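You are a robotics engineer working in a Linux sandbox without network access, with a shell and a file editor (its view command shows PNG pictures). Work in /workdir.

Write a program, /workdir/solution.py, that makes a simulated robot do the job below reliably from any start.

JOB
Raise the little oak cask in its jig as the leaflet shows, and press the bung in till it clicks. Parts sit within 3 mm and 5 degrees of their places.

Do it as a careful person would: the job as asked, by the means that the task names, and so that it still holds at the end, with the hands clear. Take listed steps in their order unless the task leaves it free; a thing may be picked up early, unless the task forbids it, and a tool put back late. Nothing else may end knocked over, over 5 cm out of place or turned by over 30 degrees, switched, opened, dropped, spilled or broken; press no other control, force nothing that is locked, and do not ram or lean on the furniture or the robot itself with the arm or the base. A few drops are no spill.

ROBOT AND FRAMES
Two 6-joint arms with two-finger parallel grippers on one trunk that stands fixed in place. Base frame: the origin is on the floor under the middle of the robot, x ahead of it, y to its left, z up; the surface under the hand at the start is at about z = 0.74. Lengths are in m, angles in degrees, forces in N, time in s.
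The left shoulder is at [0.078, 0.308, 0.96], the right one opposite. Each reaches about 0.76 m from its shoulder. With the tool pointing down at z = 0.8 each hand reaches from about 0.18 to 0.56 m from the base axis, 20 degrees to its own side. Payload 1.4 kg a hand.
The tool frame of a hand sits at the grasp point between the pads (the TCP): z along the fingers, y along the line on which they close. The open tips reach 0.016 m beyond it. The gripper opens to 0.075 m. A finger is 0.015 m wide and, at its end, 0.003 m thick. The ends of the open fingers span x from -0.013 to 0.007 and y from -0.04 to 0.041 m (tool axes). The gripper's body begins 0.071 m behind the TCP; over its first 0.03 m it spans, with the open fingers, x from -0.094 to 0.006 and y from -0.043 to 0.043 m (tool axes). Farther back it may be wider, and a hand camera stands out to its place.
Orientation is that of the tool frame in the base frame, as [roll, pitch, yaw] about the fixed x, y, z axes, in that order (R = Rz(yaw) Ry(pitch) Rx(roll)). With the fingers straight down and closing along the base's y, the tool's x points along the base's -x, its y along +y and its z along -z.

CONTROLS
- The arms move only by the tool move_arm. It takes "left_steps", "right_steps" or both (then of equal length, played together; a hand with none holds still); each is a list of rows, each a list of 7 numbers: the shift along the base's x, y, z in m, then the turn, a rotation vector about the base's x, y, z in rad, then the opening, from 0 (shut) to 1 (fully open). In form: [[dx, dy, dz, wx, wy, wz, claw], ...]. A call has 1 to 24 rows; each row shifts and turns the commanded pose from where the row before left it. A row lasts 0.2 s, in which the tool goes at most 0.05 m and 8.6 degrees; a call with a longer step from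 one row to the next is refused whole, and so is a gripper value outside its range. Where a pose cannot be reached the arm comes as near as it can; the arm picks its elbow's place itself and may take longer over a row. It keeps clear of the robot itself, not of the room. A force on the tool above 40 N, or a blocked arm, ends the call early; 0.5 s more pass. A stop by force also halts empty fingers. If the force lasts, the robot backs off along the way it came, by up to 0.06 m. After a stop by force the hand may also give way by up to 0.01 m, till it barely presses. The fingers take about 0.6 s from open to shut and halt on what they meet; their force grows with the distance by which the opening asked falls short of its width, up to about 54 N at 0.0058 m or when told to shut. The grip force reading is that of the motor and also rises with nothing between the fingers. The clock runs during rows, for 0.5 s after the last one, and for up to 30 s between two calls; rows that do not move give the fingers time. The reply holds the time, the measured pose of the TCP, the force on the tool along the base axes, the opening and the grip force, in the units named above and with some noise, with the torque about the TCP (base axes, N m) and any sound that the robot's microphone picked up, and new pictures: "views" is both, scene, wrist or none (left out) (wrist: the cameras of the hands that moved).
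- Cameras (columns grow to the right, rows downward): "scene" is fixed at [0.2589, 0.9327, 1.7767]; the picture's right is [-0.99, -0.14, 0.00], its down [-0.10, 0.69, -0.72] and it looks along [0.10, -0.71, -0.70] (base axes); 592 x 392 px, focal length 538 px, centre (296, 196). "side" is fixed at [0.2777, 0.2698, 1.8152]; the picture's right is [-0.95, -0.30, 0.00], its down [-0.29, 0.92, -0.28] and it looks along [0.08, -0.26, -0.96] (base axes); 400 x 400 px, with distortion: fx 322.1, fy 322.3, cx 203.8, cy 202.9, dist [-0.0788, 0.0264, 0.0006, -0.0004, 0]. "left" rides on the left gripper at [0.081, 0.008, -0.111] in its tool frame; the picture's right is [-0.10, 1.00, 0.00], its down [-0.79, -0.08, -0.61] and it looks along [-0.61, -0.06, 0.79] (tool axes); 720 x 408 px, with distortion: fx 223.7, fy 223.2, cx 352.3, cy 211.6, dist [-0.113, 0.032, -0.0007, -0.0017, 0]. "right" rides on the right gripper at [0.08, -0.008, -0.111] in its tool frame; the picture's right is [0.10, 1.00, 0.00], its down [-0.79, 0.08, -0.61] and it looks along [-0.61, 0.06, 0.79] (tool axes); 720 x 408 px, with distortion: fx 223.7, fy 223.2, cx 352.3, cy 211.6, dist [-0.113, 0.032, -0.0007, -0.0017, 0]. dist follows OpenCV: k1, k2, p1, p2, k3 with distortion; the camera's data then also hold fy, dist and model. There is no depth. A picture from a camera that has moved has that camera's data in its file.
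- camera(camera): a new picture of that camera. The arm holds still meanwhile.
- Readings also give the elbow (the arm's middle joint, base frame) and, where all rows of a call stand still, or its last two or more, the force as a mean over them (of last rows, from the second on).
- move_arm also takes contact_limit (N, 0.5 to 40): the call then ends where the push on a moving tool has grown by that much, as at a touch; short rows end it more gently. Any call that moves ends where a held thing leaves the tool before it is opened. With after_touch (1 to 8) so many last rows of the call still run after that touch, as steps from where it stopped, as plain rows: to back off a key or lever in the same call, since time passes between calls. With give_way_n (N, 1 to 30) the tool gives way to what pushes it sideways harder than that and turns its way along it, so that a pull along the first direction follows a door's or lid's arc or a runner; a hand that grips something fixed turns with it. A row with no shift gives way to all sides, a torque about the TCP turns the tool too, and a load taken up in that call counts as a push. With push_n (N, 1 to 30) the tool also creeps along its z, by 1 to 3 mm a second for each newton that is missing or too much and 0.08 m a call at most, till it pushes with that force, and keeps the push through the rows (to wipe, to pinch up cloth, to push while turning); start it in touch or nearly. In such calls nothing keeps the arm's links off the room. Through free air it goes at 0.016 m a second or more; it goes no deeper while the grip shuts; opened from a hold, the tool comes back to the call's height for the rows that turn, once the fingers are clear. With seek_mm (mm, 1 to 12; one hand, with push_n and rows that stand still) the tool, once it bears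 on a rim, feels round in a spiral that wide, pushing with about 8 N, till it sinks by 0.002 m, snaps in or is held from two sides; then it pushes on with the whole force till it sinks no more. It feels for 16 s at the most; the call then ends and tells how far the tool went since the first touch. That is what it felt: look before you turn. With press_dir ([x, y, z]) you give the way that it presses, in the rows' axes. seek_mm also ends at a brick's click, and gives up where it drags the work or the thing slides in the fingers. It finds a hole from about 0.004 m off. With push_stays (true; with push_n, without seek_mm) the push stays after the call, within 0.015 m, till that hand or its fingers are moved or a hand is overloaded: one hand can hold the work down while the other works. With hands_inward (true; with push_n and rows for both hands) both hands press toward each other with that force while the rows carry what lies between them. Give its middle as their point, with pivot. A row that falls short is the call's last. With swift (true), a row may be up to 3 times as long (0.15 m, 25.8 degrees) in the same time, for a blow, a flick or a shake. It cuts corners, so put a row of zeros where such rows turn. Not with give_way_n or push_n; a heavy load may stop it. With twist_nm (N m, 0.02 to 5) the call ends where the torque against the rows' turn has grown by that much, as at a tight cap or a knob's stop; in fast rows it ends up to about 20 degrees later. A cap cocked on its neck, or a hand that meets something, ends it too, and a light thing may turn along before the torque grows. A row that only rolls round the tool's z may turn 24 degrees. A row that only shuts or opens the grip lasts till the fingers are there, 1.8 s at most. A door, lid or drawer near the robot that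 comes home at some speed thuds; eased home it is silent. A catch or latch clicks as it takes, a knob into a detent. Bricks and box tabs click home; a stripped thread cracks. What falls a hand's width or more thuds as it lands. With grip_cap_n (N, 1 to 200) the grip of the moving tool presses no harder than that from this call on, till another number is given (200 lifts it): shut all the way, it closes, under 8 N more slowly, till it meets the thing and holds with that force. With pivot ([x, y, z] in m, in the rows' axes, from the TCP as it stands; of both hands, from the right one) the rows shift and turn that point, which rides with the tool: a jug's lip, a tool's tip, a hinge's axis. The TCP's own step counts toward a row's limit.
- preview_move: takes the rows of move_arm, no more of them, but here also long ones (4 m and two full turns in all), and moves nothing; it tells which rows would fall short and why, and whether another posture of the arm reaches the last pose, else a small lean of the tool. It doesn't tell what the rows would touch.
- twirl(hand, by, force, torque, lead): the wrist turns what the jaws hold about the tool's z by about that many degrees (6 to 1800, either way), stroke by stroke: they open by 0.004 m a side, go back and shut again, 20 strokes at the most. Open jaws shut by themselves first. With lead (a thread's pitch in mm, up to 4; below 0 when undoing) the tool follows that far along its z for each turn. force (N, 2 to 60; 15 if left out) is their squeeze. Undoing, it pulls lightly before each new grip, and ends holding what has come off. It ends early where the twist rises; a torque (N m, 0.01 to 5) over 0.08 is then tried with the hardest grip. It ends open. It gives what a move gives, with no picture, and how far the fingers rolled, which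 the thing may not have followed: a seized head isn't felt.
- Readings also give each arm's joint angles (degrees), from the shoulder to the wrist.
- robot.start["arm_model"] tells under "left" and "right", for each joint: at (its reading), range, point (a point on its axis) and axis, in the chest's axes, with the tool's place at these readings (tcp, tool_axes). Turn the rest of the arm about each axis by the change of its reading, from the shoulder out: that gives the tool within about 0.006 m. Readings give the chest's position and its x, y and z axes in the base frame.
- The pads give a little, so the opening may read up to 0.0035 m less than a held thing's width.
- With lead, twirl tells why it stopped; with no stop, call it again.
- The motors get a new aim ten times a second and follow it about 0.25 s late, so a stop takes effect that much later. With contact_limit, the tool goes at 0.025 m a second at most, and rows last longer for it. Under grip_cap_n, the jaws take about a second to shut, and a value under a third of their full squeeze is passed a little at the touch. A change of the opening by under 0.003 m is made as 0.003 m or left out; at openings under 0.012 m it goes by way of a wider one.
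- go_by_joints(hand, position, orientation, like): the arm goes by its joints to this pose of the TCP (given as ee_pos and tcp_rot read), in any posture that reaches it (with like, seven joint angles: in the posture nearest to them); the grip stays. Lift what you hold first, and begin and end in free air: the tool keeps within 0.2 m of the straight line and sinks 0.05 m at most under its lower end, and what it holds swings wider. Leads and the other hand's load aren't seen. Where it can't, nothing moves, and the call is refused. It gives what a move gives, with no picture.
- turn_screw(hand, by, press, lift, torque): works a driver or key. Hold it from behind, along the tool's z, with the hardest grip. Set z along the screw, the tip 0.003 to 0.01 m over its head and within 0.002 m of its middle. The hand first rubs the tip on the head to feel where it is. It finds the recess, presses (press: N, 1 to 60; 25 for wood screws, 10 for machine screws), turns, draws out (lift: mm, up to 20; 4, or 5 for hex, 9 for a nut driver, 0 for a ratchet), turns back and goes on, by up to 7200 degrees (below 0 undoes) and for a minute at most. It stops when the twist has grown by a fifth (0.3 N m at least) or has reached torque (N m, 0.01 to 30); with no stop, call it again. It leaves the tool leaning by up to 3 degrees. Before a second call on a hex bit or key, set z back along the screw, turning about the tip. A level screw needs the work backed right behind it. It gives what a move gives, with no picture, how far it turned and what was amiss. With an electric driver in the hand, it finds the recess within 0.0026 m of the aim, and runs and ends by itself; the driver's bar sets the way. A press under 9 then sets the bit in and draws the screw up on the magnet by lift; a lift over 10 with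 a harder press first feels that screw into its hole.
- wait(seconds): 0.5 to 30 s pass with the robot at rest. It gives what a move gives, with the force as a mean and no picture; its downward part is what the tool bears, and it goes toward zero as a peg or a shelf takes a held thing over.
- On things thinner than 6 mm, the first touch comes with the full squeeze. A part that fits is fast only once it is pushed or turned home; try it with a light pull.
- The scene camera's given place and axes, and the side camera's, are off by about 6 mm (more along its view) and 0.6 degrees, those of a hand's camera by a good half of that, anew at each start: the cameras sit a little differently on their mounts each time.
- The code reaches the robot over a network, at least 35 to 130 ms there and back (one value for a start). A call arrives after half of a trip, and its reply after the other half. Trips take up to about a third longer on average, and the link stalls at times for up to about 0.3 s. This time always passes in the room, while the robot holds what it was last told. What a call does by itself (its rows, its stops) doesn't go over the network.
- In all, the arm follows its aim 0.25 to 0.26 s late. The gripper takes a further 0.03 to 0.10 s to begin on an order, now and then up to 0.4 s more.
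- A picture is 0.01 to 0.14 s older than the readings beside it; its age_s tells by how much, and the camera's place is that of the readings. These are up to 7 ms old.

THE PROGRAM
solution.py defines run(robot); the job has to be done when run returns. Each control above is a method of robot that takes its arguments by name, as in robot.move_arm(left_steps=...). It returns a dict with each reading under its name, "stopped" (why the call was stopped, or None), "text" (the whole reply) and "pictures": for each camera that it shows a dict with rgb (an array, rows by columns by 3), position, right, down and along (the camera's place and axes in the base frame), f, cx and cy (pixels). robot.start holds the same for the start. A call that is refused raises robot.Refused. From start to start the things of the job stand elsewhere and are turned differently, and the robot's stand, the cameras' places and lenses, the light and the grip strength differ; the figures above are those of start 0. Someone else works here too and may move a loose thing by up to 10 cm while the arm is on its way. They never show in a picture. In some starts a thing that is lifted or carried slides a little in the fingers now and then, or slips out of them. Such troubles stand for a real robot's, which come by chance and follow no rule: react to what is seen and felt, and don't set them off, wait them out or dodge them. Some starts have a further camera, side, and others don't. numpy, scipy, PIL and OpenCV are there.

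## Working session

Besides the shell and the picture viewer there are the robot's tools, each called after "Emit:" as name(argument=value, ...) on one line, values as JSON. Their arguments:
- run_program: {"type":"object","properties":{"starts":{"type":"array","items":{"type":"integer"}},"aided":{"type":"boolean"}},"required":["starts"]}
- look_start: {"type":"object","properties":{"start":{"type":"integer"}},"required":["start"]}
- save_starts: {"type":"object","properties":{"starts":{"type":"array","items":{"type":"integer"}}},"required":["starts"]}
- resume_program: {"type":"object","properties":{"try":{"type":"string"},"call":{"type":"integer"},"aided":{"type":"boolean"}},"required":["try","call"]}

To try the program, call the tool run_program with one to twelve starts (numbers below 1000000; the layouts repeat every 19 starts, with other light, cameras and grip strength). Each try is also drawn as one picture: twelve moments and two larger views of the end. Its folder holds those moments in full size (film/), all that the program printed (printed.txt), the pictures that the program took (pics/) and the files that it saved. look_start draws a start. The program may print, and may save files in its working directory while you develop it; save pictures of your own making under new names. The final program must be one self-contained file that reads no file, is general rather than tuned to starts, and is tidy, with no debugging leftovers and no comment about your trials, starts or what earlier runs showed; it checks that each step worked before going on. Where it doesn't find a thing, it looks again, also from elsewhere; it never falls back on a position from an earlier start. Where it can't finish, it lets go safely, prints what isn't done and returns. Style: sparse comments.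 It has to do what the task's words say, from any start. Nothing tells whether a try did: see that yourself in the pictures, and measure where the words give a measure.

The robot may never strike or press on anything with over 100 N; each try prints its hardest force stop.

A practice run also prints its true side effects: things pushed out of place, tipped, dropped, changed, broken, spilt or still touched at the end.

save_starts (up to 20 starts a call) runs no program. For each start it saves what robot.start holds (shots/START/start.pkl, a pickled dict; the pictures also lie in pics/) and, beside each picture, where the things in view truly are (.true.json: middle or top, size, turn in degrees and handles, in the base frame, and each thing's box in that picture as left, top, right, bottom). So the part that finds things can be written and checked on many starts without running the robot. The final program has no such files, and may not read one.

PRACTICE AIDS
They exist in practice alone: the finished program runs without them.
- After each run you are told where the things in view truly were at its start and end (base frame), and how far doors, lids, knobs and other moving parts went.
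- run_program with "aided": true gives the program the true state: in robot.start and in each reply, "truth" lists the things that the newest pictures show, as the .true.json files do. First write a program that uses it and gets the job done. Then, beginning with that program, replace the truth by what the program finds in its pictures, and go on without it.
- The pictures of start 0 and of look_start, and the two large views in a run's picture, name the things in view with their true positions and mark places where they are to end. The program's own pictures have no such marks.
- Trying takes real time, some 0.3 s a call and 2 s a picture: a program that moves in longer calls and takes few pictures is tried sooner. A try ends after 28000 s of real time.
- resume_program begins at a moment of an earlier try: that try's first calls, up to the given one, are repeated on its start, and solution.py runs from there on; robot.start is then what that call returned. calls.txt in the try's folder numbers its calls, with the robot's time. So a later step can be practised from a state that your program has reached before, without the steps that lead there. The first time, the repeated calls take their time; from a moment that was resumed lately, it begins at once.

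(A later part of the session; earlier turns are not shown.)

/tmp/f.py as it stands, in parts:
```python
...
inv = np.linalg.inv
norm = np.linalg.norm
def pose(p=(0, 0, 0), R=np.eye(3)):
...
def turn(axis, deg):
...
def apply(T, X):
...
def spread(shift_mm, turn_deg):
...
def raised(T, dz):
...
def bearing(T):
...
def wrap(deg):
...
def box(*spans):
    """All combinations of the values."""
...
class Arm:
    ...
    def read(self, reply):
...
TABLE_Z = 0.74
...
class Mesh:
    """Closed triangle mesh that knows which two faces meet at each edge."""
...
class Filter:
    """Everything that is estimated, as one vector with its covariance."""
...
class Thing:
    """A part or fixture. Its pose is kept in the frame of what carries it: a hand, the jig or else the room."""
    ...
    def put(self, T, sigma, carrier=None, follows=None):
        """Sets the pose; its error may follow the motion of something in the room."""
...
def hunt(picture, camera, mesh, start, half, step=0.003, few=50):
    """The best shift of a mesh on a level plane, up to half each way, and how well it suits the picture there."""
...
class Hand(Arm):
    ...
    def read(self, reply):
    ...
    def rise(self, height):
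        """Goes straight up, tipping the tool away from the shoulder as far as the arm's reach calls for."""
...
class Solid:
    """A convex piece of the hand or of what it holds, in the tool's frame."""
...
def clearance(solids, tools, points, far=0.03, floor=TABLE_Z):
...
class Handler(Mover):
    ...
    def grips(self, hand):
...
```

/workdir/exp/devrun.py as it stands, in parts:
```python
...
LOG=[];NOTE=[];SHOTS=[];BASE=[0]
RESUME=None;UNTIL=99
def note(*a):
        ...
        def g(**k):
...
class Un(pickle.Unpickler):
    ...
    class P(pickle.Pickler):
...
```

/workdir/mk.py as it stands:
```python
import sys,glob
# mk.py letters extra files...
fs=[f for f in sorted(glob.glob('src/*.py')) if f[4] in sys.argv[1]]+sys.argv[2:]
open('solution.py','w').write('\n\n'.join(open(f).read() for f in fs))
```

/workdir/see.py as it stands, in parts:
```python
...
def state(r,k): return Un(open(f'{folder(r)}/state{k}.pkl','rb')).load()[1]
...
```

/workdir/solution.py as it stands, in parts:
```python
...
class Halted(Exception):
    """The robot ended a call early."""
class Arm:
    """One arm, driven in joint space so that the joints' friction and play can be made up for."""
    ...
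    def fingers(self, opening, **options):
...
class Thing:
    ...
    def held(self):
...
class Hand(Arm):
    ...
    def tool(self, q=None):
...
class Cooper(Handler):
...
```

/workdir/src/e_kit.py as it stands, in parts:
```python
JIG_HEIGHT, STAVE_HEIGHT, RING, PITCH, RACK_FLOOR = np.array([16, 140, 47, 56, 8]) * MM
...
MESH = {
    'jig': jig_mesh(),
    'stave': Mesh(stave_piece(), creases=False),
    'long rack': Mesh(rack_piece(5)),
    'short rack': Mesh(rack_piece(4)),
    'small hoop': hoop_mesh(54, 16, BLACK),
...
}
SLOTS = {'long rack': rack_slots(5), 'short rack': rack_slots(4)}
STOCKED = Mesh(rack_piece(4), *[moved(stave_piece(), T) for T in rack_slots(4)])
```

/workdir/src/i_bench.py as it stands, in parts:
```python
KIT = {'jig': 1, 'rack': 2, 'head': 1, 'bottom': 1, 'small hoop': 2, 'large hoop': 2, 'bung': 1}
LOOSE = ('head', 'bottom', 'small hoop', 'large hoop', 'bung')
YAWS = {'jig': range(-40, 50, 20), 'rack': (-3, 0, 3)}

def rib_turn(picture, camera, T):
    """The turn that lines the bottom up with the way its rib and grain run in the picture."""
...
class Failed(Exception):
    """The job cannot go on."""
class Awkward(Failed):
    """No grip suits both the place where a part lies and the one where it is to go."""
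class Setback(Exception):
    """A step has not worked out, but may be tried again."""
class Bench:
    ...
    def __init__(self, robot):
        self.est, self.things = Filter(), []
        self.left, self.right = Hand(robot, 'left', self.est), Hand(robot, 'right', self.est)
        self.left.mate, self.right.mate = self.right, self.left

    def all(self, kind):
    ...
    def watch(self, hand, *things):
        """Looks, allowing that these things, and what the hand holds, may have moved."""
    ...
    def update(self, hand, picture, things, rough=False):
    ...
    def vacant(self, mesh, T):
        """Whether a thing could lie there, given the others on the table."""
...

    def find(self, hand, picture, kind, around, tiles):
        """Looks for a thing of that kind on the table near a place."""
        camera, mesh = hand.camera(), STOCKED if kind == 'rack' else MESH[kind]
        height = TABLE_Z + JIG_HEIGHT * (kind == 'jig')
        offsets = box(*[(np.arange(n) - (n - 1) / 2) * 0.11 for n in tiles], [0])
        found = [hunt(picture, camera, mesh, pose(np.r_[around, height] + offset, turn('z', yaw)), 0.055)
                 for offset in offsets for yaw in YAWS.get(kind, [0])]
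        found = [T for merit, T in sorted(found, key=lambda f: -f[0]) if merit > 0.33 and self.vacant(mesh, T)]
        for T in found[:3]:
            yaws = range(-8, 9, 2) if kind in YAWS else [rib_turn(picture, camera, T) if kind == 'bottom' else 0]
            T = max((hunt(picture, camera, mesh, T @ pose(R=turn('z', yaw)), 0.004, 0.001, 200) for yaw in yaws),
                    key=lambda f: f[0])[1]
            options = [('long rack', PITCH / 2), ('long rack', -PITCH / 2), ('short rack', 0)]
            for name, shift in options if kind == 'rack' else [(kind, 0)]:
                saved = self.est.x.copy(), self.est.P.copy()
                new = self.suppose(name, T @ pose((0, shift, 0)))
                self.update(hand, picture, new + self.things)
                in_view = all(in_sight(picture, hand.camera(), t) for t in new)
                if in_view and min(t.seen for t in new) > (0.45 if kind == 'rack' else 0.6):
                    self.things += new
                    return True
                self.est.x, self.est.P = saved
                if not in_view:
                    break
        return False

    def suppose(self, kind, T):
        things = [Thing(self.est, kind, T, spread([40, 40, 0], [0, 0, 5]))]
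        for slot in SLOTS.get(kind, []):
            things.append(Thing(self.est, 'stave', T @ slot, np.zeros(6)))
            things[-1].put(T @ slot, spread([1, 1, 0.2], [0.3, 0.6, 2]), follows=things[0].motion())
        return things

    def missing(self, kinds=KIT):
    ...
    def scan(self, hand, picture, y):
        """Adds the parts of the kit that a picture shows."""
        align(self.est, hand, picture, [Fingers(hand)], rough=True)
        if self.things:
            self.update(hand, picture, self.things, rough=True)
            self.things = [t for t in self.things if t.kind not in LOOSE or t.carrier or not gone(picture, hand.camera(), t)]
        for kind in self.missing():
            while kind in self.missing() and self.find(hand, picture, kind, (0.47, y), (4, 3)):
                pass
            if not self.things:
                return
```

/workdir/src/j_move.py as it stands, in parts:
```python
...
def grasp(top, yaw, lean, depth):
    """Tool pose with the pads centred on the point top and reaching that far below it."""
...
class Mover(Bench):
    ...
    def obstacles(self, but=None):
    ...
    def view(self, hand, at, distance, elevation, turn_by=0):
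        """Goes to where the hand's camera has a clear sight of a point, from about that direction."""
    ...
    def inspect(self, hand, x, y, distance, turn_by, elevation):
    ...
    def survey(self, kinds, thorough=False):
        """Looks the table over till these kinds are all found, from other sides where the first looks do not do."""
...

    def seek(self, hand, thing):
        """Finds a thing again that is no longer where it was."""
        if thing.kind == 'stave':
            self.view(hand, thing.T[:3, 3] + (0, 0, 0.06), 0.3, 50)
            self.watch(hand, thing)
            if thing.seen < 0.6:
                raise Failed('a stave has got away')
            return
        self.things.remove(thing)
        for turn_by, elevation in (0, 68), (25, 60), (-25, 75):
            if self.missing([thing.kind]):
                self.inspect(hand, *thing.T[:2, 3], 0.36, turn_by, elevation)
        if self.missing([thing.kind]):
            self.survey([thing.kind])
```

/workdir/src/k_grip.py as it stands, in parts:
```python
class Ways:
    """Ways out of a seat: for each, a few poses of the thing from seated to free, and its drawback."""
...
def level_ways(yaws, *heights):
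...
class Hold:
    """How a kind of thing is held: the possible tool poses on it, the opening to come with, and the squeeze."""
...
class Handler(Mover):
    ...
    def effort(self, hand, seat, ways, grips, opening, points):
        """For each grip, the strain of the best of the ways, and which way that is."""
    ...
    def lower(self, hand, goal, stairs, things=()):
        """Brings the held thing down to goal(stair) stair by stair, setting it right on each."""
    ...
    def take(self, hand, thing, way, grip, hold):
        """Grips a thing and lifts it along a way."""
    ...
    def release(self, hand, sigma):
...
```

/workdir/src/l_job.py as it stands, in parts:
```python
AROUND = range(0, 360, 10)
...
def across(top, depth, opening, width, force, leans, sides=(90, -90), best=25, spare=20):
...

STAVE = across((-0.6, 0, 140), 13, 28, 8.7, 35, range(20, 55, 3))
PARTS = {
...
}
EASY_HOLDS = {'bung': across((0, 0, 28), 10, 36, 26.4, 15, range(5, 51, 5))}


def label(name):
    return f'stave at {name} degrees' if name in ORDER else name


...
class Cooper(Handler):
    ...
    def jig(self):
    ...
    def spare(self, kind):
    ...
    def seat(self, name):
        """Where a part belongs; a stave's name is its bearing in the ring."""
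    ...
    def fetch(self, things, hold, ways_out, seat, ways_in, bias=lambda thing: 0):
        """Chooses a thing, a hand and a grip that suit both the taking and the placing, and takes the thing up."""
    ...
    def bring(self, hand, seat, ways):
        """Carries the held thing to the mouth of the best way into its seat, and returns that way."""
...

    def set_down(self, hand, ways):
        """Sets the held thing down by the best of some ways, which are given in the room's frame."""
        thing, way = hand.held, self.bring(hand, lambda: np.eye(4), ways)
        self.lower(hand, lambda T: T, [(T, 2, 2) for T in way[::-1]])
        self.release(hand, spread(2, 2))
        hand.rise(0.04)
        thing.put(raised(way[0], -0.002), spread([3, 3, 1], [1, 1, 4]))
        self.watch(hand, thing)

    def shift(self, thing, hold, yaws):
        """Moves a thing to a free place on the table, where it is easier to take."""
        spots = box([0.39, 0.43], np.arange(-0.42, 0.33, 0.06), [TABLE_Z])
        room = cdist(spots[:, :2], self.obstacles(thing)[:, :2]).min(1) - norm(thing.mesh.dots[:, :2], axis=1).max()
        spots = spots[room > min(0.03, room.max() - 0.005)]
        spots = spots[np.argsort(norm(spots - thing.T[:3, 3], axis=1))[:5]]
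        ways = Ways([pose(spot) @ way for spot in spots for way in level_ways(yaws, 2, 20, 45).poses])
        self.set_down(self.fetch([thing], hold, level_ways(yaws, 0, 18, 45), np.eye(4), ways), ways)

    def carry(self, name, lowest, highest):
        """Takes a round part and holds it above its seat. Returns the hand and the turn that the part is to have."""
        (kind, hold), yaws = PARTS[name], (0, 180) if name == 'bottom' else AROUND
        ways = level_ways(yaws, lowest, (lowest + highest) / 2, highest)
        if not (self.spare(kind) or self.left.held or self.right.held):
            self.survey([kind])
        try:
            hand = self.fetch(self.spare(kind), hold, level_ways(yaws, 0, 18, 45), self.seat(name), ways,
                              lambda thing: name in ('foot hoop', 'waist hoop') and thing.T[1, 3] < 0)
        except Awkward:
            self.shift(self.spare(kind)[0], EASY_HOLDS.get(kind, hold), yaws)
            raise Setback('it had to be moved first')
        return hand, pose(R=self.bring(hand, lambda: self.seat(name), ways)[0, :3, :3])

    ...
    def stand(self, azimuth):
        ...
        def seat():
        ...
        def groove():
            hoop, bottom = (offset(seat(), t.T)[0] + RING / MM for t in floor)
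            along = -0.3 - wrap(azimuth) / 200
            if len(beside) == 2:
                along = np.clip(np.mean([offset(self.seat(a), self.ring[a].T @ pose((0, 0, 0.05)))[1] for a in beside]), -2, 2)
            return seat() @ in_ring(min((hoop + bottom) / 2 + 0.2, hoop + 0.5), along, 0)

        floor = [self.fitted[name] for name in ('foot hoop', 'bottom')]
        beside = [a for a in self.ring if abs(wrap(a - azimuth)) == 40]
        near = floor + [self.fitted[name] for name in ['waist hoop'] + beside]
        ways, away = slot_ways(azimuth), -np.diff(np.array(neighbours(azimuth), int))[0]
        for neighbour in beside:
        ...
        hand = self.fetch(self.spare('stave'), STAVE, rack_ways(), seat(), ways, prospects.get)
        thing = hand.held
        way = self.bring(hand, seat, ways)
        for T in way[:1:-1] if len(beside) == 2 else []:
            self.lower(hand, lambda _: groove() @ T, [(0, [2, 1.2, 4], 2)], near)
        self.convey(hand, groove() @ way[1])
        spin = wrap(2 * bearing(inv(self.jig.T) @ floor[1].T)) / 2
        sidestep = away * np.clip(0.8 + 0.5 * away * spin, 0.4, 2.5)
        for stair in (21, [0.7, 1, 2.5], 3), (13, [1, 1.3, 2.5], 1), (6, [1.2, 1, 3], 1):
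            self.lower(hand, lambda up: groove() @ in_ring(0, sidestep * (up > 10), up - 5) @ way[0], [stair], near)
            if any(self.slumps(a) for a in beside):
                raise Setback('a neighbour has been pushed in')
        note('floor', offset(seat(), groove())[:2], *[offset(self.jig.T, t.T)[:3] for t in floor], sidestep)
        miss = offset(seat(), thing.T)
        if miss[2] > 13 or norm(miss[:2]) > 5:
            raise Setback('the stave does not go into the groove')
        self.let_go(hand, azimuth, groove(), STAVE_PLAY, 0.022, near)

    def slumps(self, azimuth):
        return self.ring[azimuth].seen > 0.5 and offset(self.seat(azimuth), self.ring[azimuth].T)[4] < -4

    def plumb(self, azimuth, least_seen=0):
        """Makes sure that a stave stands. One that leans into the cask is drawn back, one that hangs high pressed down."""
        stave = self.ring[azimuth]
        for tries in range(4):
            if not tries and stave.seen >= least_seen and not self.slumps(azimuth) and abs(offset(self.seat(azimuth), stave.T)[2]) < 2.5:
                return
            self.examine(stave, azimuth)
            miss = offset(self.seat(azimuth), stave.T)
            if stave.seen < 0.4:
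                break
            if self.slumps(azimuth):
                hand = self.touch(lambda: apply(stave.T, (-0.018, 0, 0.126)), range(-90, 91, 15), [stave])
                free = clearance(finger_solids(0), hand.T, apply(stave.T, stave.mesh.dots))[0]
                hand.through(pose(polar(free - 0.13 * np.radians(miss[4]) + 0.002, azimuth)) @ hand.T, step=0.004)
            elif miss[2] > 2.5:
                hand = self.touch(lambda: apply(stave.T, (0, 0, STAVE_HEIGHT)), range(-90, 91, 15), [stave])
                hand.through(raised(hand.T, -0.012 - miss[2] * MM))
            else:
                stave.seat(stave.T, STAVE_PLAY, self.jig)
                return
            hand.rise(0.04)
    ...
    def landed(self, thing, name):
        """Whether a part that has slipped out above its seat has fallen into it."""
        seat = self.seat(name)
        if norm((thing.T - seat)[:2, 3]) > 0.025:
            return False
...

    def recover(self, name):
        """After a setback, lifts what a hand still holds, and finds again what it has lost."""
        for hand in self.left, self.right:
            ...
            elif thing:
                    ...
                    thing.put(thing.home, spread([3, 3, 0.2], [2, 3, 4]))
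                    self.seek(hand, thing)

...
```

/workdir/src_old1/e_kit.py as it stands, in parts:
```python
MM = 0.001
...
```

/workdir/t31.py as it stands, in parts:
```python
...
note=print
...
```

```bash
cd /workdir && python3 - <<'E'
def sub(f,a,b,n=1):
    s=open(f).read();assert s.count(a)>=1,(f,a);assert n==0 or s.count(a)==n,(f,a,s.count(a));open(f,'w').write(s.replace(a,b))
sub('src/e_kit.py','''SLOTS = {''','''# How a part may lie when it has fallen over: its kind, and its pose on the table with its top towards y.
FALLEN = {'stave on its back': ('stave', pose((0, -0.07, 0.0127), turn('yz', (90, 90)))),
          'stave on its face': ('stave', pose((0, -0.07, 0.0069), turn('zyz', (180, 90, 90)))),
          'bung on its side': ('bung', pose((0, -0.02, 0.0136), turn('yz', (90, 90))))}
MESH.update({form: Mesh((apply(T, MESH[kind].V), MESH[kind].F, MESH[kind].stuff), creases=False)
             for form, (kind, T) in FALLEN.items()})
SLOTS = {''')
f='src/i_bench.py'
sub(f,"""'large hoop': 2, 'bung': 1}""","""'large hoop': 2, 'bung': 1, 'stave': 9}""")
sub(f,"""LOOSE = ('head', 'bottom', 'small hoop', 'large hoop', 'bung')
YAWS = {'jig': range(-40, 50, 20), 'rack': (-3, 0, 3)}""","""LOOSE = ('head', 'bottom', 'small hoop', 'large hoop', 'bung', *FALLEN)
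YAWS = {'jig': range(-40, 50, 20), 'rack': (-3, 0, 3), 'stave on its back': range(0, 180, 6),
        'stave on its face': range(0, 180, 6), 'bung on its side': range(0, 360, 15)}""")
sub(f,"self.est, self.things = Filter(), []","self.est, self.things, self.lost = Filter(), [], None")
sub(f,'''    def find(self, hand, picture, kind, around, tiles):
        """Looks for a thing of that kind on the table near a place."""
        camera, mesh = hand.camera(), STOCKED if kind == 'rack' else MESH[kind]
        height = TABLE_Z + JIG_HEIGHT * (kind == 'jig')
        offsets = box(*[(np.arange(n) - (n - 1) / 2) * 0.11 for n in tiles], [0])
        found = [hunt(picture, camera, mesh, pose(np.r_[around, height] + offset, turn('z', yaw)), 0.055)
                 for offset in offsets for yaw in YAWS.get(kind, [0])]
        found = [T for merit, T in sorted(found, key=lambda f: -f[0]) if merit > 0.33 and self.vacant(mesh, T)]
        for T in found[:3]:
            yaws = range(-8, 9, 2) if kind in YAWS else [rib_turn(picture, camera, T) if kind == 'bottom' else 0]
            T = max((hunt(picture, camera, mesh, T @ pose(R=turn('z', yaw)), 0.004, 0.001, 200) for yaw in yaws),
                    key=lambda f: f[0])[1]
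            options''','''    def candidates(self, picture, camera, kind, y):
        """The three likeliest poses of a thing of that kind on a stretch of the table, each after its merit."""
        mesh, height = STOCKED if kind == 'rack' else MESH[kind], TABLE_Z + JIG_HEIGHT * (kind == 'jig')
        tiles = box(np.arange(-1.5, 2), (-1, 0, 1), [0]) * 0.11 + (0.47, y, height)
        found = sorted((hunt(picture, camera, mesh, pose(tile, turn('z', yaw)), 0.055)
                        for tile in tiles for yaw in YAWS.get(kind, [0])), key=lambda f: -f[0])
        for T in [T for merit, T in found if merit > 0.33 and (kind in FALLEN or self.vacant(mesh, T))][:3]:
            yaws = range(-8, 9, 2) if kind in YAWS else [rib_turn(picture, camera, T) if kind == 'bottom' else 0]
            yield max((hunt(picture, camera, mesh, T @ pose(R=turn('z', yaw)), 0.004, 0.001, 200) for yaw in yaws),
                      key=lambda f: f[0])

    def find(self, hand, picture, forms, y):
        """Looks for a thing in any of these forms on the stretch of the table about y."""
        found = [(merit, kind, T) for kind in forms for merit, T in self.candidates(picture, hand.camera(), kind, y)]
        note('candidates', [(round(m, 2), k, T[:2, 3].round(3), round(bearing(T))) for m, k, T in found] if self.lost else '')
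        for _, kind, T in sorted(found, key=lambda f: -f[0]):
            options''')
sub(f,"""        things = [Thing(self.est, kind, T, spread([40, 40, 0], [0, 0, 5]))]""","""        askew = 3 * (kind in FALLEN)
        things = [Thing(self.est, kind, T, spread([40, 40, askew], [askew, askew, 5]))]""")
sub(f,"""            while kind in self.missing() and self.find(hand, picture, kind, (0.47, y), (4, 3)):
""","""            forms = [kind] * (kind != 'stave') + [form for form in FALLEN if FALLEN[form][0] == kind == self.lost]
            while kind in self.missing() and self.find(hand, picture, forms, y):
""")
f='src/j_move.py'
sub(f,"""            if thing.seen < 0.6:
                raise Failed('a stave has got away')
            return
        self.things.remove(thing)
        for turn_by, elevation in (0, 68), (25, 60), (-25, 75):
            if self.missing([thing.kind]):
                self.inspect(hand, *thing.T[:2, 3], 0.36, turn_by, elevation)
        if self.missing([thing.kind]):
            self.survey([thing.kind])""","""            if thing.seen > 0.6:
                return
        self.things.remove(thing)
        self.lost = FALLEN.get(thing.kind, [thing.kind])[0]
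        for distance, turn_by, elevation in (0.2 if self.lost == 'bung' else 0.36, 0, 68), (0.36, 25, 60), (0.36, -25, 75):
            if self.missing([self.lost]):
                self.inspect(hand, *near[:2], distance, turn_by, elevation)
        if self.missing([self.lost]):
            self.survey([self.lost])""")
sub(f,'''    def seek(self, hand, thing):
        """Finds a thing again that is no longer where it was."""''','''    def seek(self, hand, thing, near):
        """Finds a thing again that may no longer be where it was, looking first near that point."""''')
sub('src/k_grip.py','self.seek(hand, thing)','self.seek(hand, thing, thing.T[:3, 3])')
f='src/l_job.py'
sub(f,'''def label(name):''','''def lying(alongs, height, depth, opening, width):
    options = box(alongs, range(-30, 41, 10))
    return Hold([grasp(np.array([0, along, height]) * MM, 90, lean, depth * MM) for along, lean in options],
                0.1 * (options[:, 1] / 30) ** 2, opening, width, 25, 1)


def label(name):''')
s=open(f).read();i=s.index('def lying');j=s.index('def label');ly=s[i:j];s=s[:i]+s[j:];s=s.replace('STAVE = across(',ly+'STAVE = across(');open(f,'w').write(s)
sub(f,'''EASY_HOLDS = {'bung': across((0, 0, 28), 10, 36, 26.4, 15, range(5, 51, 5))}
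''','''EASY_HOLDS = {'bung': across((0, 0, 28), 10, 36, 26.4, 15, range(5, 51, 5)),
              'bung on its side': lying([0], 19, 12, 40, 26.4),
              'stave on its back': lying((-35, -10, 10, 30, 40), 12, 10, 52, 38.5),
              'stave on its face': lying((-35, -10, 10, 30, 40), 16, 12, 52, 38.5)}
''')
sub(f,'''        thing, way = hand.held, self.bring(hand, lambda: np.eye(4), ways)
        self.lower(hand, lambda T: T, [(T, 2, 2) for T in way[::-1]])
        self.release(hand, spread(2, 2))
        hand.rise(0.04)
        thing.put(raised(way[0], -0.002), spread([3, 3, 1], [1, 1, 4]))
        self.watch(hand, thing)

    def shift(self, thing, hold, yaws):
        """Moves a thing to a free place on the table, where it is easier to take."""
        spots = box([0.39, 0.43], np.arange(-0.42, 0.33, 0.06), [TABLE_Z])
        room = cdist(spots[:, :2], self.obstacles(thing)[:, :2]).min(1) - norm(thing.mesh.dots[:, :2], axis=1).max()
        spots = spots[room > min(0.03, room.max() - 0.005)]
        spots = spots[np.argsort(norm(spots - thing.T[:3, 3], axis=1))[:5]]
        ways = Ways([pose(spot) @ way for spot in spots for way in level_ways(yaws, 2, 20, 45).poses])
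        self.set_down(self.fetch([thing], hold, level_ways(yaws, 0, 18, 45), np.eye(4), ways), ways)
''','''        thing = hand.held
        if self.effort(hand, np.eye(4), ways, inv(thing.local)[None], hand.hold.opening, self.obstacles())[0] == np.inf:
            raise Awkward('no way to set a part down')
        way = self.bring(hand, lambda: np.eye(4), ways)
        self.lower(hand, lambda T: T, [(T, tolerance, 2) for T, tolerance in zip(way[::-1], (2, 1.2, 1.5))])
        self.release(hand, spread(2, 2))
        hand.rise(0.045)
        thing.put(raised(way[0], -drop * MM), spread([2, 2, 1], [1, 1, 3]))

    def shift(self, thing, hold, yaws):
        """Moves a thing to a free place on the table, where it is easier to take."""
        spots = box([0.38, 0.41], np.arange(-0.42, 0.33, 0.04), [TABLE_Z])
        room = clearance([Solid(thing.mesh.dots)], pose(spots), self.obstacles(thing), 0.03, 0)
        spots = spots[room > room.max() - 0.005]
        spots = spots[np.argsort(norm(spots - thing.T[:3, 3], axis=1))[:6]]
        ways = Ways([pose(spot) @ way for spot in spots for way in level_ways({180, *yaws}, 2, 20, 45).poses])
        hand = self.fetch([thing], hold, level_ways(yaws, 0, 18, 45), np.eye(4), ways)
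        self.set_down(hand, ways)
        self.watch(hand, thing)
        raise Setback('a part had to be moved to where it is easier to take')

    def free_slots(self):
        slots = [rack.T @ pose(R=turn('z', yaw)) @ slot
                 for rack in self.things for slot in SLOTS.get(rack.kind, []) for yaw in (0, 180)]
        return [slot for slot in slots if all(norm((t.T - slot)[:2, 3]) > 0.045 for t in self.all('stave'))]

    def stand_up(self, thing):
        """Stands a fallen stave in a rack, or a fallen bung in its hole."""
        (kind, lie), hold = FALLEN[thing.kind], EASY_HOLDS[thing.kind]
        if kind == 'stave':
            yaws, drop, seats, stairs = (0, 180), 18, self.free_slots(), [(1, 0, 18), (1.7, 0, 31), (2.5, 0, 55)]
        else:
            yaws, drop, stairs = (0,), 3, [(0, 0, 9), (0, 0, 18), (0, 0, 32)]
            seats = [self.seat('bung') @ pose(R=turn('z', yaw)) for yaw in AROUND]
        ways = Ways([seat @ pose(np.array(stairs) * MM) @ inv(lie) for seat in seats])
        try:
            hand = self.fetch([thing], hold, level_ways(yaws, 0, 18, 45), np.eye(4), ways)
            self.set_down(hand, ways, drop)
        except Awkward:
            self.shift(thing, hold, yaws)
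        thing.kind, thing.mesh = kind, MESH[kind]
        thing.put(thing.T @ lie, spread([1.5, 2, 1], [2, 2, 3]))
        self.view(hand, apply(thing.T, thing.mesh.dots.mean(0)), 0.22, 50)
        self.watch(hand, thing)
        note('stood up', thing.seen, thing.T[:3, 3] * 1000)
''')
sub(f,'def set_down(self, hand, ways):','def set_down(self, hand, ways, drop=2):')
sub(f,"""            self.shift(self.spare(kind)[0], EASY_HOLDS.get(kind, hold), yaws)
            raise Setback('it had to be moved first')
""","""            self.shift(self.spare(kind)[0], EASY_HOLDS.get(kind, hold), yaws)
""")
sub(f,"""        if norm((thing.T - seat)[:2, 3]) > 0.025:""","""        if thing.kind in FALLEN or norm((thing.T - seat)[:2, 3]) > 0.025:""")
sub(f,'''        """After a setback, lifts what a hand still holds, and finds again what it has lost."""''','''        """After a setback, lifts what a hand still holds, finds again what it has lost, and stands that up."""''')
sub(f,"""                hand.rise(0.04)
                if not self.landed(thing, name):
                    thing.put(thing.home, spread([3, 3, 0.2], [2, 3, 4]))
                    self.seek(hand, thing)
""","""                hand.rise(0.04)
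                near = thing.T[:3, 3] - (0.05 * (thing.kind == 'stave'), 0, 0)
                if not self.landed(thing, name):
                    thing.put(thing.home, spread([3, 3, 0.2], [2, 3, 4]))
                    self.seek(hand, thing, near)
        if self.lost and self.missing([self.lost]):
            self.survey([self.lost])
        for thing in self.things:
            if thing.kind in FALLEN:
                self.stand_up(thing)
""")
sub(f,"along = -0.3 - wrap(azimuth) / 200","along = 0.5 - wrap(azimuth) / 220")
E
./go.sh; cat dev.py zv.py | head -60; cat t31.py
```

```text
import glob,pickle,time,json,sys,os
def _load(*names):
    for f in sorted(glob.glob('/workdir/src/*.py')):
        if os.path.basename(f)[0] in names: exec(compile(open(f).read(),f,'exec'),globals())
_load(*os.environ.get('PARTS','abcdefghijklmnopqrs'))
np.set_printoptions(precision=3,suppress=True,linewidth=200)
def load(i): return pickle.load(open(f'/workdir/shots/{i}/start.pkl','rb'))
def truth(i): return json.load(open(f'/workdir/shots/{i}/pics/000_scene.true.json'))['things']
def pic(path):
    p=json.load(open(path.replace('.png','.json'))); p['rgb']=cv2.imread(path)[...,::-1].copy(); return p
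def chest(s): return pose(s['chest position'],Rot.from_matrix(np.array(s['chest axes']).T).as_matrix())
def note(*a): print(*a)
from calib import *
def zoomed(p,cam,th,at,f=1000,size=(480,400),draw=True):
    pc=Picture(p);L=pc.lens;z=apply(inv(cam),at);z/=norm(z);x=np.cross(z,cam[2,:3]);x/=norm(x);R=np.c_[x,np.cross(z,x),z]
    g=np.mgrid[:size[1],:size[0]];X=np.stack([(g[1]-size[0]/2)/f,(g[0]-size[1]/2)/f,g[0]*0+1],-1)@R.T
    m=L.pixels(X).astype('f4');im=cv2.remap(p['rgb'],m[...,0],m[...,1],cv2.INTER_LANCZOS4)[...,::-1].astype('f4');im=(255*(im/np.percentile(im,99.5)).clip(0,1)**.8).astype('u1')
    sc=Scene(L,cam,[(t.mesh,t.T) for t in th])
    for i,t in enumerate(th):
        if not draw or getattr(t,'kind','')=='fingers': continue
        o=sc.outline(i)
        if len(o['X']):
            d,s=pc.edges(o,2);P=apply(inv(cam)@t.T,o['X'])@R;uv=P[:,:2]/P[:,2:]*f+np.array(size)/2
            for u,ok in zip(uv,(s>.3)&(abs(d)<1.3)):
                if abs(u).max()<2000: cv2.circle(im,tuple(np.round(u*8).astype(int)),9,(255,0,0) if ok else (0,0,255),-1,16,3)
    return im
if __name__=='__main__':
  ims=[]
  for s,h,k in [(3,'right',17),(14,'right',19),(9,'left',21),(1,'left',17),(2,'right',19),(12,'right',17)]:
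    st,LOG,NOTE=logs(f'009_start{s}');C=pickle.load(open(f'cal_{s}.pkl','rb'));n=[n for n in NOTE if n[0]=='shot' and n[1]==h][k];p=LOG[n[2]][2]['pictures'][h];cam=C[h][2][k]['T']
    th=[t for t in loose(Filter(),truth(s)) if t.kind=='large hoop'];t=min(th,key=lambda t:norm(t.T[:3,3]-cam[:3,3]));ims.append(zoomed(p,cam,[t],t.T[:3,3]))
  grid(ims,3)
from see import *
import time
np.set_printoptions(precision=2,suppress=True,linewidth=220)
note=print
for r in '028_start13','028_start18','028_start11':
    job=state(r,15);h=job.left;w=slot_ways(180)
    c,b=job.effort(h,job.seat(180),w,STAVE.grips,.028,job.obstacles());print(r,c,b);g=STAVE.grips[c.argmin()];print(h.solve(job.seat(180)@w.poses[b[c.argmin()]]@g))
    job=state(r,22);h=job.right;hold=PARTS['bung'][1];bung=job.spare('bung')[0]
    ways=level_ways(AROUND,6,19,32);pl=job.effort(h,job.seat('bung'),ways,hold.grips,hold.opening,job.obstacles())[0]+hold.drawback;print('placing',pl)
    for p in (554,-337),(563,-369),(631,-431),(482,-475),(487,-412),(548,-300):
        bung.put(pose((p[0]*MM+job.jig.T[0,3]-.5415,p[1]*MM+job.jig.T[1,3]+.05,.74)),np.zeros(6))
        for ho in hold,EASY_HOLDS['bung']:
            c,b=job.effort(h,bung.T,level_ways(AROUND,0,18,45),ho.grips,ho.opening,job.obstacles(bung));print(p,c[:len(c)//2],b[:len(c)//2]*10)
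```

```bash
cd /workdir && export OMP_NUM_THREADS=1 && cat > t35.py <<'E'
from see import *
import time,copy
np.set_printoptions(precision=2,suppress=True,linewidth=220)
job=state('030_start31',99);job.lost=None
st=min(job.all('stave'),key=lambda t:abs(t.T[1,3]-.26));job.things.remove(st)
print(job.jig.T[:3,3],len(job.free_slots()))
def best(thing,hold,yaws,ways):
    out=[]
    for hand in job.left,job.right:
        pl,w=job.effort(hand,np.eye(4),ways,hold.grips,hold.opening,job.obstacles(thing));ta=job.effort(hand,thing.T,level_ways(yaws,0,18,45),hold.grips,hold.opening,job.obstacles(thing))[0]
        c=pl+ta+hold.drawback;k=c.argmin();g=hold.grips[k]
        out.append('%s %.2f (%.2f+%.2f) along %d lean %d'%(hand.name,c[k],ta[k],pl[k],g[1,3]*1000,np.degrees(np.arcsin(g[1,2]))) if c[k]<9 else '-')
    return out,pl
for form in 'stave on its back','stave on its face':
    kind,lie=FALLEN[form];hold=EASY_HOLDS[form]
    ways=Ways([s@pose(np.array([(1,0,18),(1.7,0,31),(2.5,0,55)])*MM)@inv(lie) for s in job.free_slots()])
    print(job.effort(job.left,np.eye(4),ways,hold.grips,hold.opening,job.obstacles())[0].reshape(5,-1))
    for x,y,yaw in (.415,.263,79),(.41,.26,0),(.38,.2,0),(.38,.06,0),(.41,.15,45),(.41,.15,135),(.6,.2,90),(.58,.2,0):
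        t=Thing(job.est,form,pose((x,y,.74),turn('z',yaw)),np.zeros(6));t0=time.time()
        sp=Ways([pose((.38,yy,.74))@w for yy in(.1,.2,.3) for w in level_ways((0,180),2,20,45).poses])
        print(form,x,y,yaw,best(t,hold,(0,180),ways)[0],'shift',best(t,hold,(0,180),sp)[0],round(time.time()-t0,1))
job=state('030_start36',16);b=job.spare('bung')[0];job.things.remove(b);form='bung on its side';hold=EASY_HOLDS[form];lie=FALLEN[form][1]
ways=Ways([job.seat('bung')@pose(R=turn('z',a))@pose(np.array([(0,0,9),(0,0,18),(0,0,32)])*MM)@inv(lie) for a in AROUND])
print(job.effort(job.right,np.eye(4),ways,hold.grips,hold.opening,job.obstacles())[0])
for x,y,yaw in (.5,-.45,0),(.5,-.45,90),(.5,-.45,180),(.5,-.45,270),(.58,-.45,270),(.41,-.3,0),(.41,-.3,180),(.6,-.45,90):
    t=Thing(job.est,form,pose((x,y,.74),turn('z',yaw)),np.zeros(6))
    sp=Ways([pose((.38,yy,.74))@w for yy in(-.42,-.3) for w in level_ways((0,180),2,20,45).poses])
    print(form,x,y,yaw,best(t,hold,(0,),ways)[0],'shift',best(t,hold,(0,),sp)[0])
E
python3 t35.py
```

```text
[ 0.54 -0.05  0.76] 4
[[0.68  inf  inf  inf  inf  inf  inf  inf]
 [0.   0.    inf  inf  inf  inf  inf  inf]
 [0.   0.   0.99  inf  inf  inf  inf  inf]
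 [0.   0.   0.17  inf  inf  inf  inf  inf]
 [0.   0.   0.01  inf  inf  inf  inf  inf]]
stave on its back 0.415 0.263 79 ['-', '-'] shift ['left 0.42 (0.36+0.06) along -37 lean 0', '-'] 0.3
stave on its back 0.41 0.26 0 ['left 0.41 (0.39+0.01) along 38 lean -10', '-'] shift ['left 0.45 (0.39+0.05) along 37 lean 0', 'right 0.98 (0.75+0.06) along -39 lean 40'] 0.4
stave on its back 0.38 0.2 0 ['left 0.41 (0.38+0.01) along 38 lean -10', '-'] shift ['left 0.44 (0.38+0.05) along 37 lean 0', 'right 0.53 (0.37+0.05) along -39 lean 29'] 0.3
stave on its back 0.38 0.06 0 ['left 0.40 (0.37+0.01) along 38 lean -10', '-'] shift ['left 0.43 (0.37+0.05) along 37 lean 0', 'right 0.43 (0.37+0.05) along -12 lean 9'] 0.2
stave on its back 0.41 0.15 45 ['-', '-'] shift ['left 0.48 (0.37+0.07) along -38 lean 20', '-'] 0.2
stave on its back 0.41 0.15 135 ['left 0.44 (0.42+0.01) along 38 lean -10', '-'] shift ['left 0.47 (0.42+0.05) along 37 lean 0', 'right 0.46 (0.36+0.05) along -38 lean 20'] 0.2
stave on its back 0.6 0.2 90 ['-', '-'] shift ['-', '-'] 0.2
stave on its back 0.58 0.2 0 ['left 0.98 (0.96+0.01) along 38 lean -10', '-'] shift ['left 0.90 (0.84+0.05) along 37 lean 0', '-'] 0.2
[[ inf  inf  inf  inf  inf  inf  inf  inf]
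 [0.   0.    inf  inf  inf  inf  inf  inf]
 [0.   0.    inf  inf  inf  inf  inf  inf]
 [0.   0.   0.31  inf  inf  inf  inf  inf]
 [0.   0.   0.06  inf  inf  inf  inf  inf]]
stave on its face 0.415 0.263 79 ['-', '-'] shift ['left 0.06 (0.04+0.02) along -38 lean 0', '-'] 0.2
stave on its face 0.41 0.26 0 ['left 0.11 (0.07+0.00) along 36 lean -19', '-'] shift ['left 0.09 (0.07+0.01) along 36 lean 0', 'right 0.85 (0.66+0.02) along -39 lean 40'] 0.5
stave on its face 0.38 0.2 0 ['left 0.11 (0.06+0.00) along 36 lean -19', '-'] shift ['left 0.08 (0.06+0.01) along 36 lean 0', 'right 0.17 (0.05+0.01) along -38 lean 29'] 0.4
stave on its face 0.38 0.06 0 ['left 0.10 (0.05+0.00) along 26 lean -19', '-'] shift ['left 0.07 (0.05+0.01) along 36 lean 0', 'right 0.08 (0.05+0.01) along -37 lean 9'] 0.3
stave on its face 0.41 0.15 45 ['-', '-'] shift ['left 0.12 (0.05+0.03) along -38 lean 20', '-'] 0.3
stave on its face 0.41 0.15 135 ['left 0.14 (0.10+0.00) along 36 lean -19', '-'] shift ['left 0.11 (0.10+0.01) along 36 lean 0', 'right 0.10 (0.04+0.01) along -38 lean 20'] 0.4
stave on its face 0.6 0.2 90 ['-', '-'] shift ['-', '-'] 0.2
stave on its face 0.58 0.2 0 ['left 0.58 (0.50+0.06) along 37 lean -10', '-'] shift ['left 0.53 (0.50+0.01) along 37 lean -10', '-'] 0.2Traceback (most recent call last):
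  File "/workdir/t35.py", line 22, in <module>
    job=state('030_start36',16);b=job.spare('bung')[0];job.things.remove(b);form='bung on its side';hold=EASY_HOLDS[form];lie=FALLEN[form][1]
                                  ~~~~~~~~~~~~~~~~~^^^
IndexError: list index out of range
```

```bash
cd /workdir && export OMP_NUM_THREADS=1 && sed -i "s/b=job.spare('bung')\[0\];job.things.remove(b);//" t35.py && python3 t35.py | tail -9
cat > exp/inject.py <<'E'
# practice only: lets go of a part on the way, to try the recovery
DROPS={};RNG=[None]
_bring=Cooper.bring;_follow=Arm.follow;ARMED=[None]
def bring(self,hand,seat,ways):
    if RNG[0] is None: RNG[0]=np.random.default_rng(int(abs(self.left.robot.start['left_ee_pos'][0])*1e4))
    key=len(self.fitted)
    if hand.held.kind in DROP_KINDS and key not in DROPS: DROPS[key]=1;ARMED[0]=hand
    try: return _bring(self,hand,seat,ways)
    finally: ARMED[0]=None
def follow(self,path,rest=3,**o):
    if ARMED[0] is self:
        ARMED[0]=None;P=np.array([self.tool(q)[:3,3] for q in path]);ok=np.flatnonzero(norm(P[:,:2]-(.54,-.05),axis=1)>.14)
        if len(ok)>2:
            k=RNG[0].integers(2,ok[-1]+1);_follow(self,path[:k+1],0);self.fingers(self.hold.opening);self.lost=True;note('inject',self.held.T[:3,3]*1000)
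            raise Halted('injected drop')
    return _follow(self,path,rest,**o)
Cooper.bring=bring;Arm.follow=follow
DROP_KINDS=('stave',)
E
python3 mk.py abcdefghijklmnopq exp/devrun.py exp/inject.py && sed -i "s/UNTIL=99/UNTIL=9/" solution.py
```

```text
[0.82 0.74 0.19 0.07  inf  inf  inf  inf]
bung on its side 0.5 -0.45 0 ['-', 'right 0.14 (0.06+0.07) along -3 lean 0'] shift ['-', 'right 0.09 (0.06+0.02) along -3 lean 0']
bung on its side 0.5 -0.45 90 ['-', '-'] shift ['-', '-']
bung on its side 0.5 -0.45 180 ['-', 'right 0.10 (0.03+0.07) along -3 lean 0'] shift ['-', 'right 0.05 (0.03+0.02) along -3 lean 0']
bung on its side 0.5 -0.45 270 ['-', 'right 0.12 (0.05+0.07) along -3 lean 0'] shift ['-', 'right 0.04 (0.00+0.03) along -2 lean 9']
bung on its side 0.58 -0.45 270 ['-', '-'] shift ['-', 'right 0.09 (0.01+0.04) along -3 lean 20']
bung on its side 0.41 -0.3 0 ['-', 'right 0.12 (0.04+0.07) along -3 lean 0'] shift ['-', 'right 0.07 (0.04+0.02) along -3 lean 0']
bung on its side 0.41 -0.3 180 ['-', 'right 0.12 (0.04+0.07) along -3 lean 0'] shift ['-', 'right 0.07 (0.04+0.02) along -3 lean 0']
bung on its side 0.6 -0.45 90 ['-', '-'] shift ['-', '-']
```

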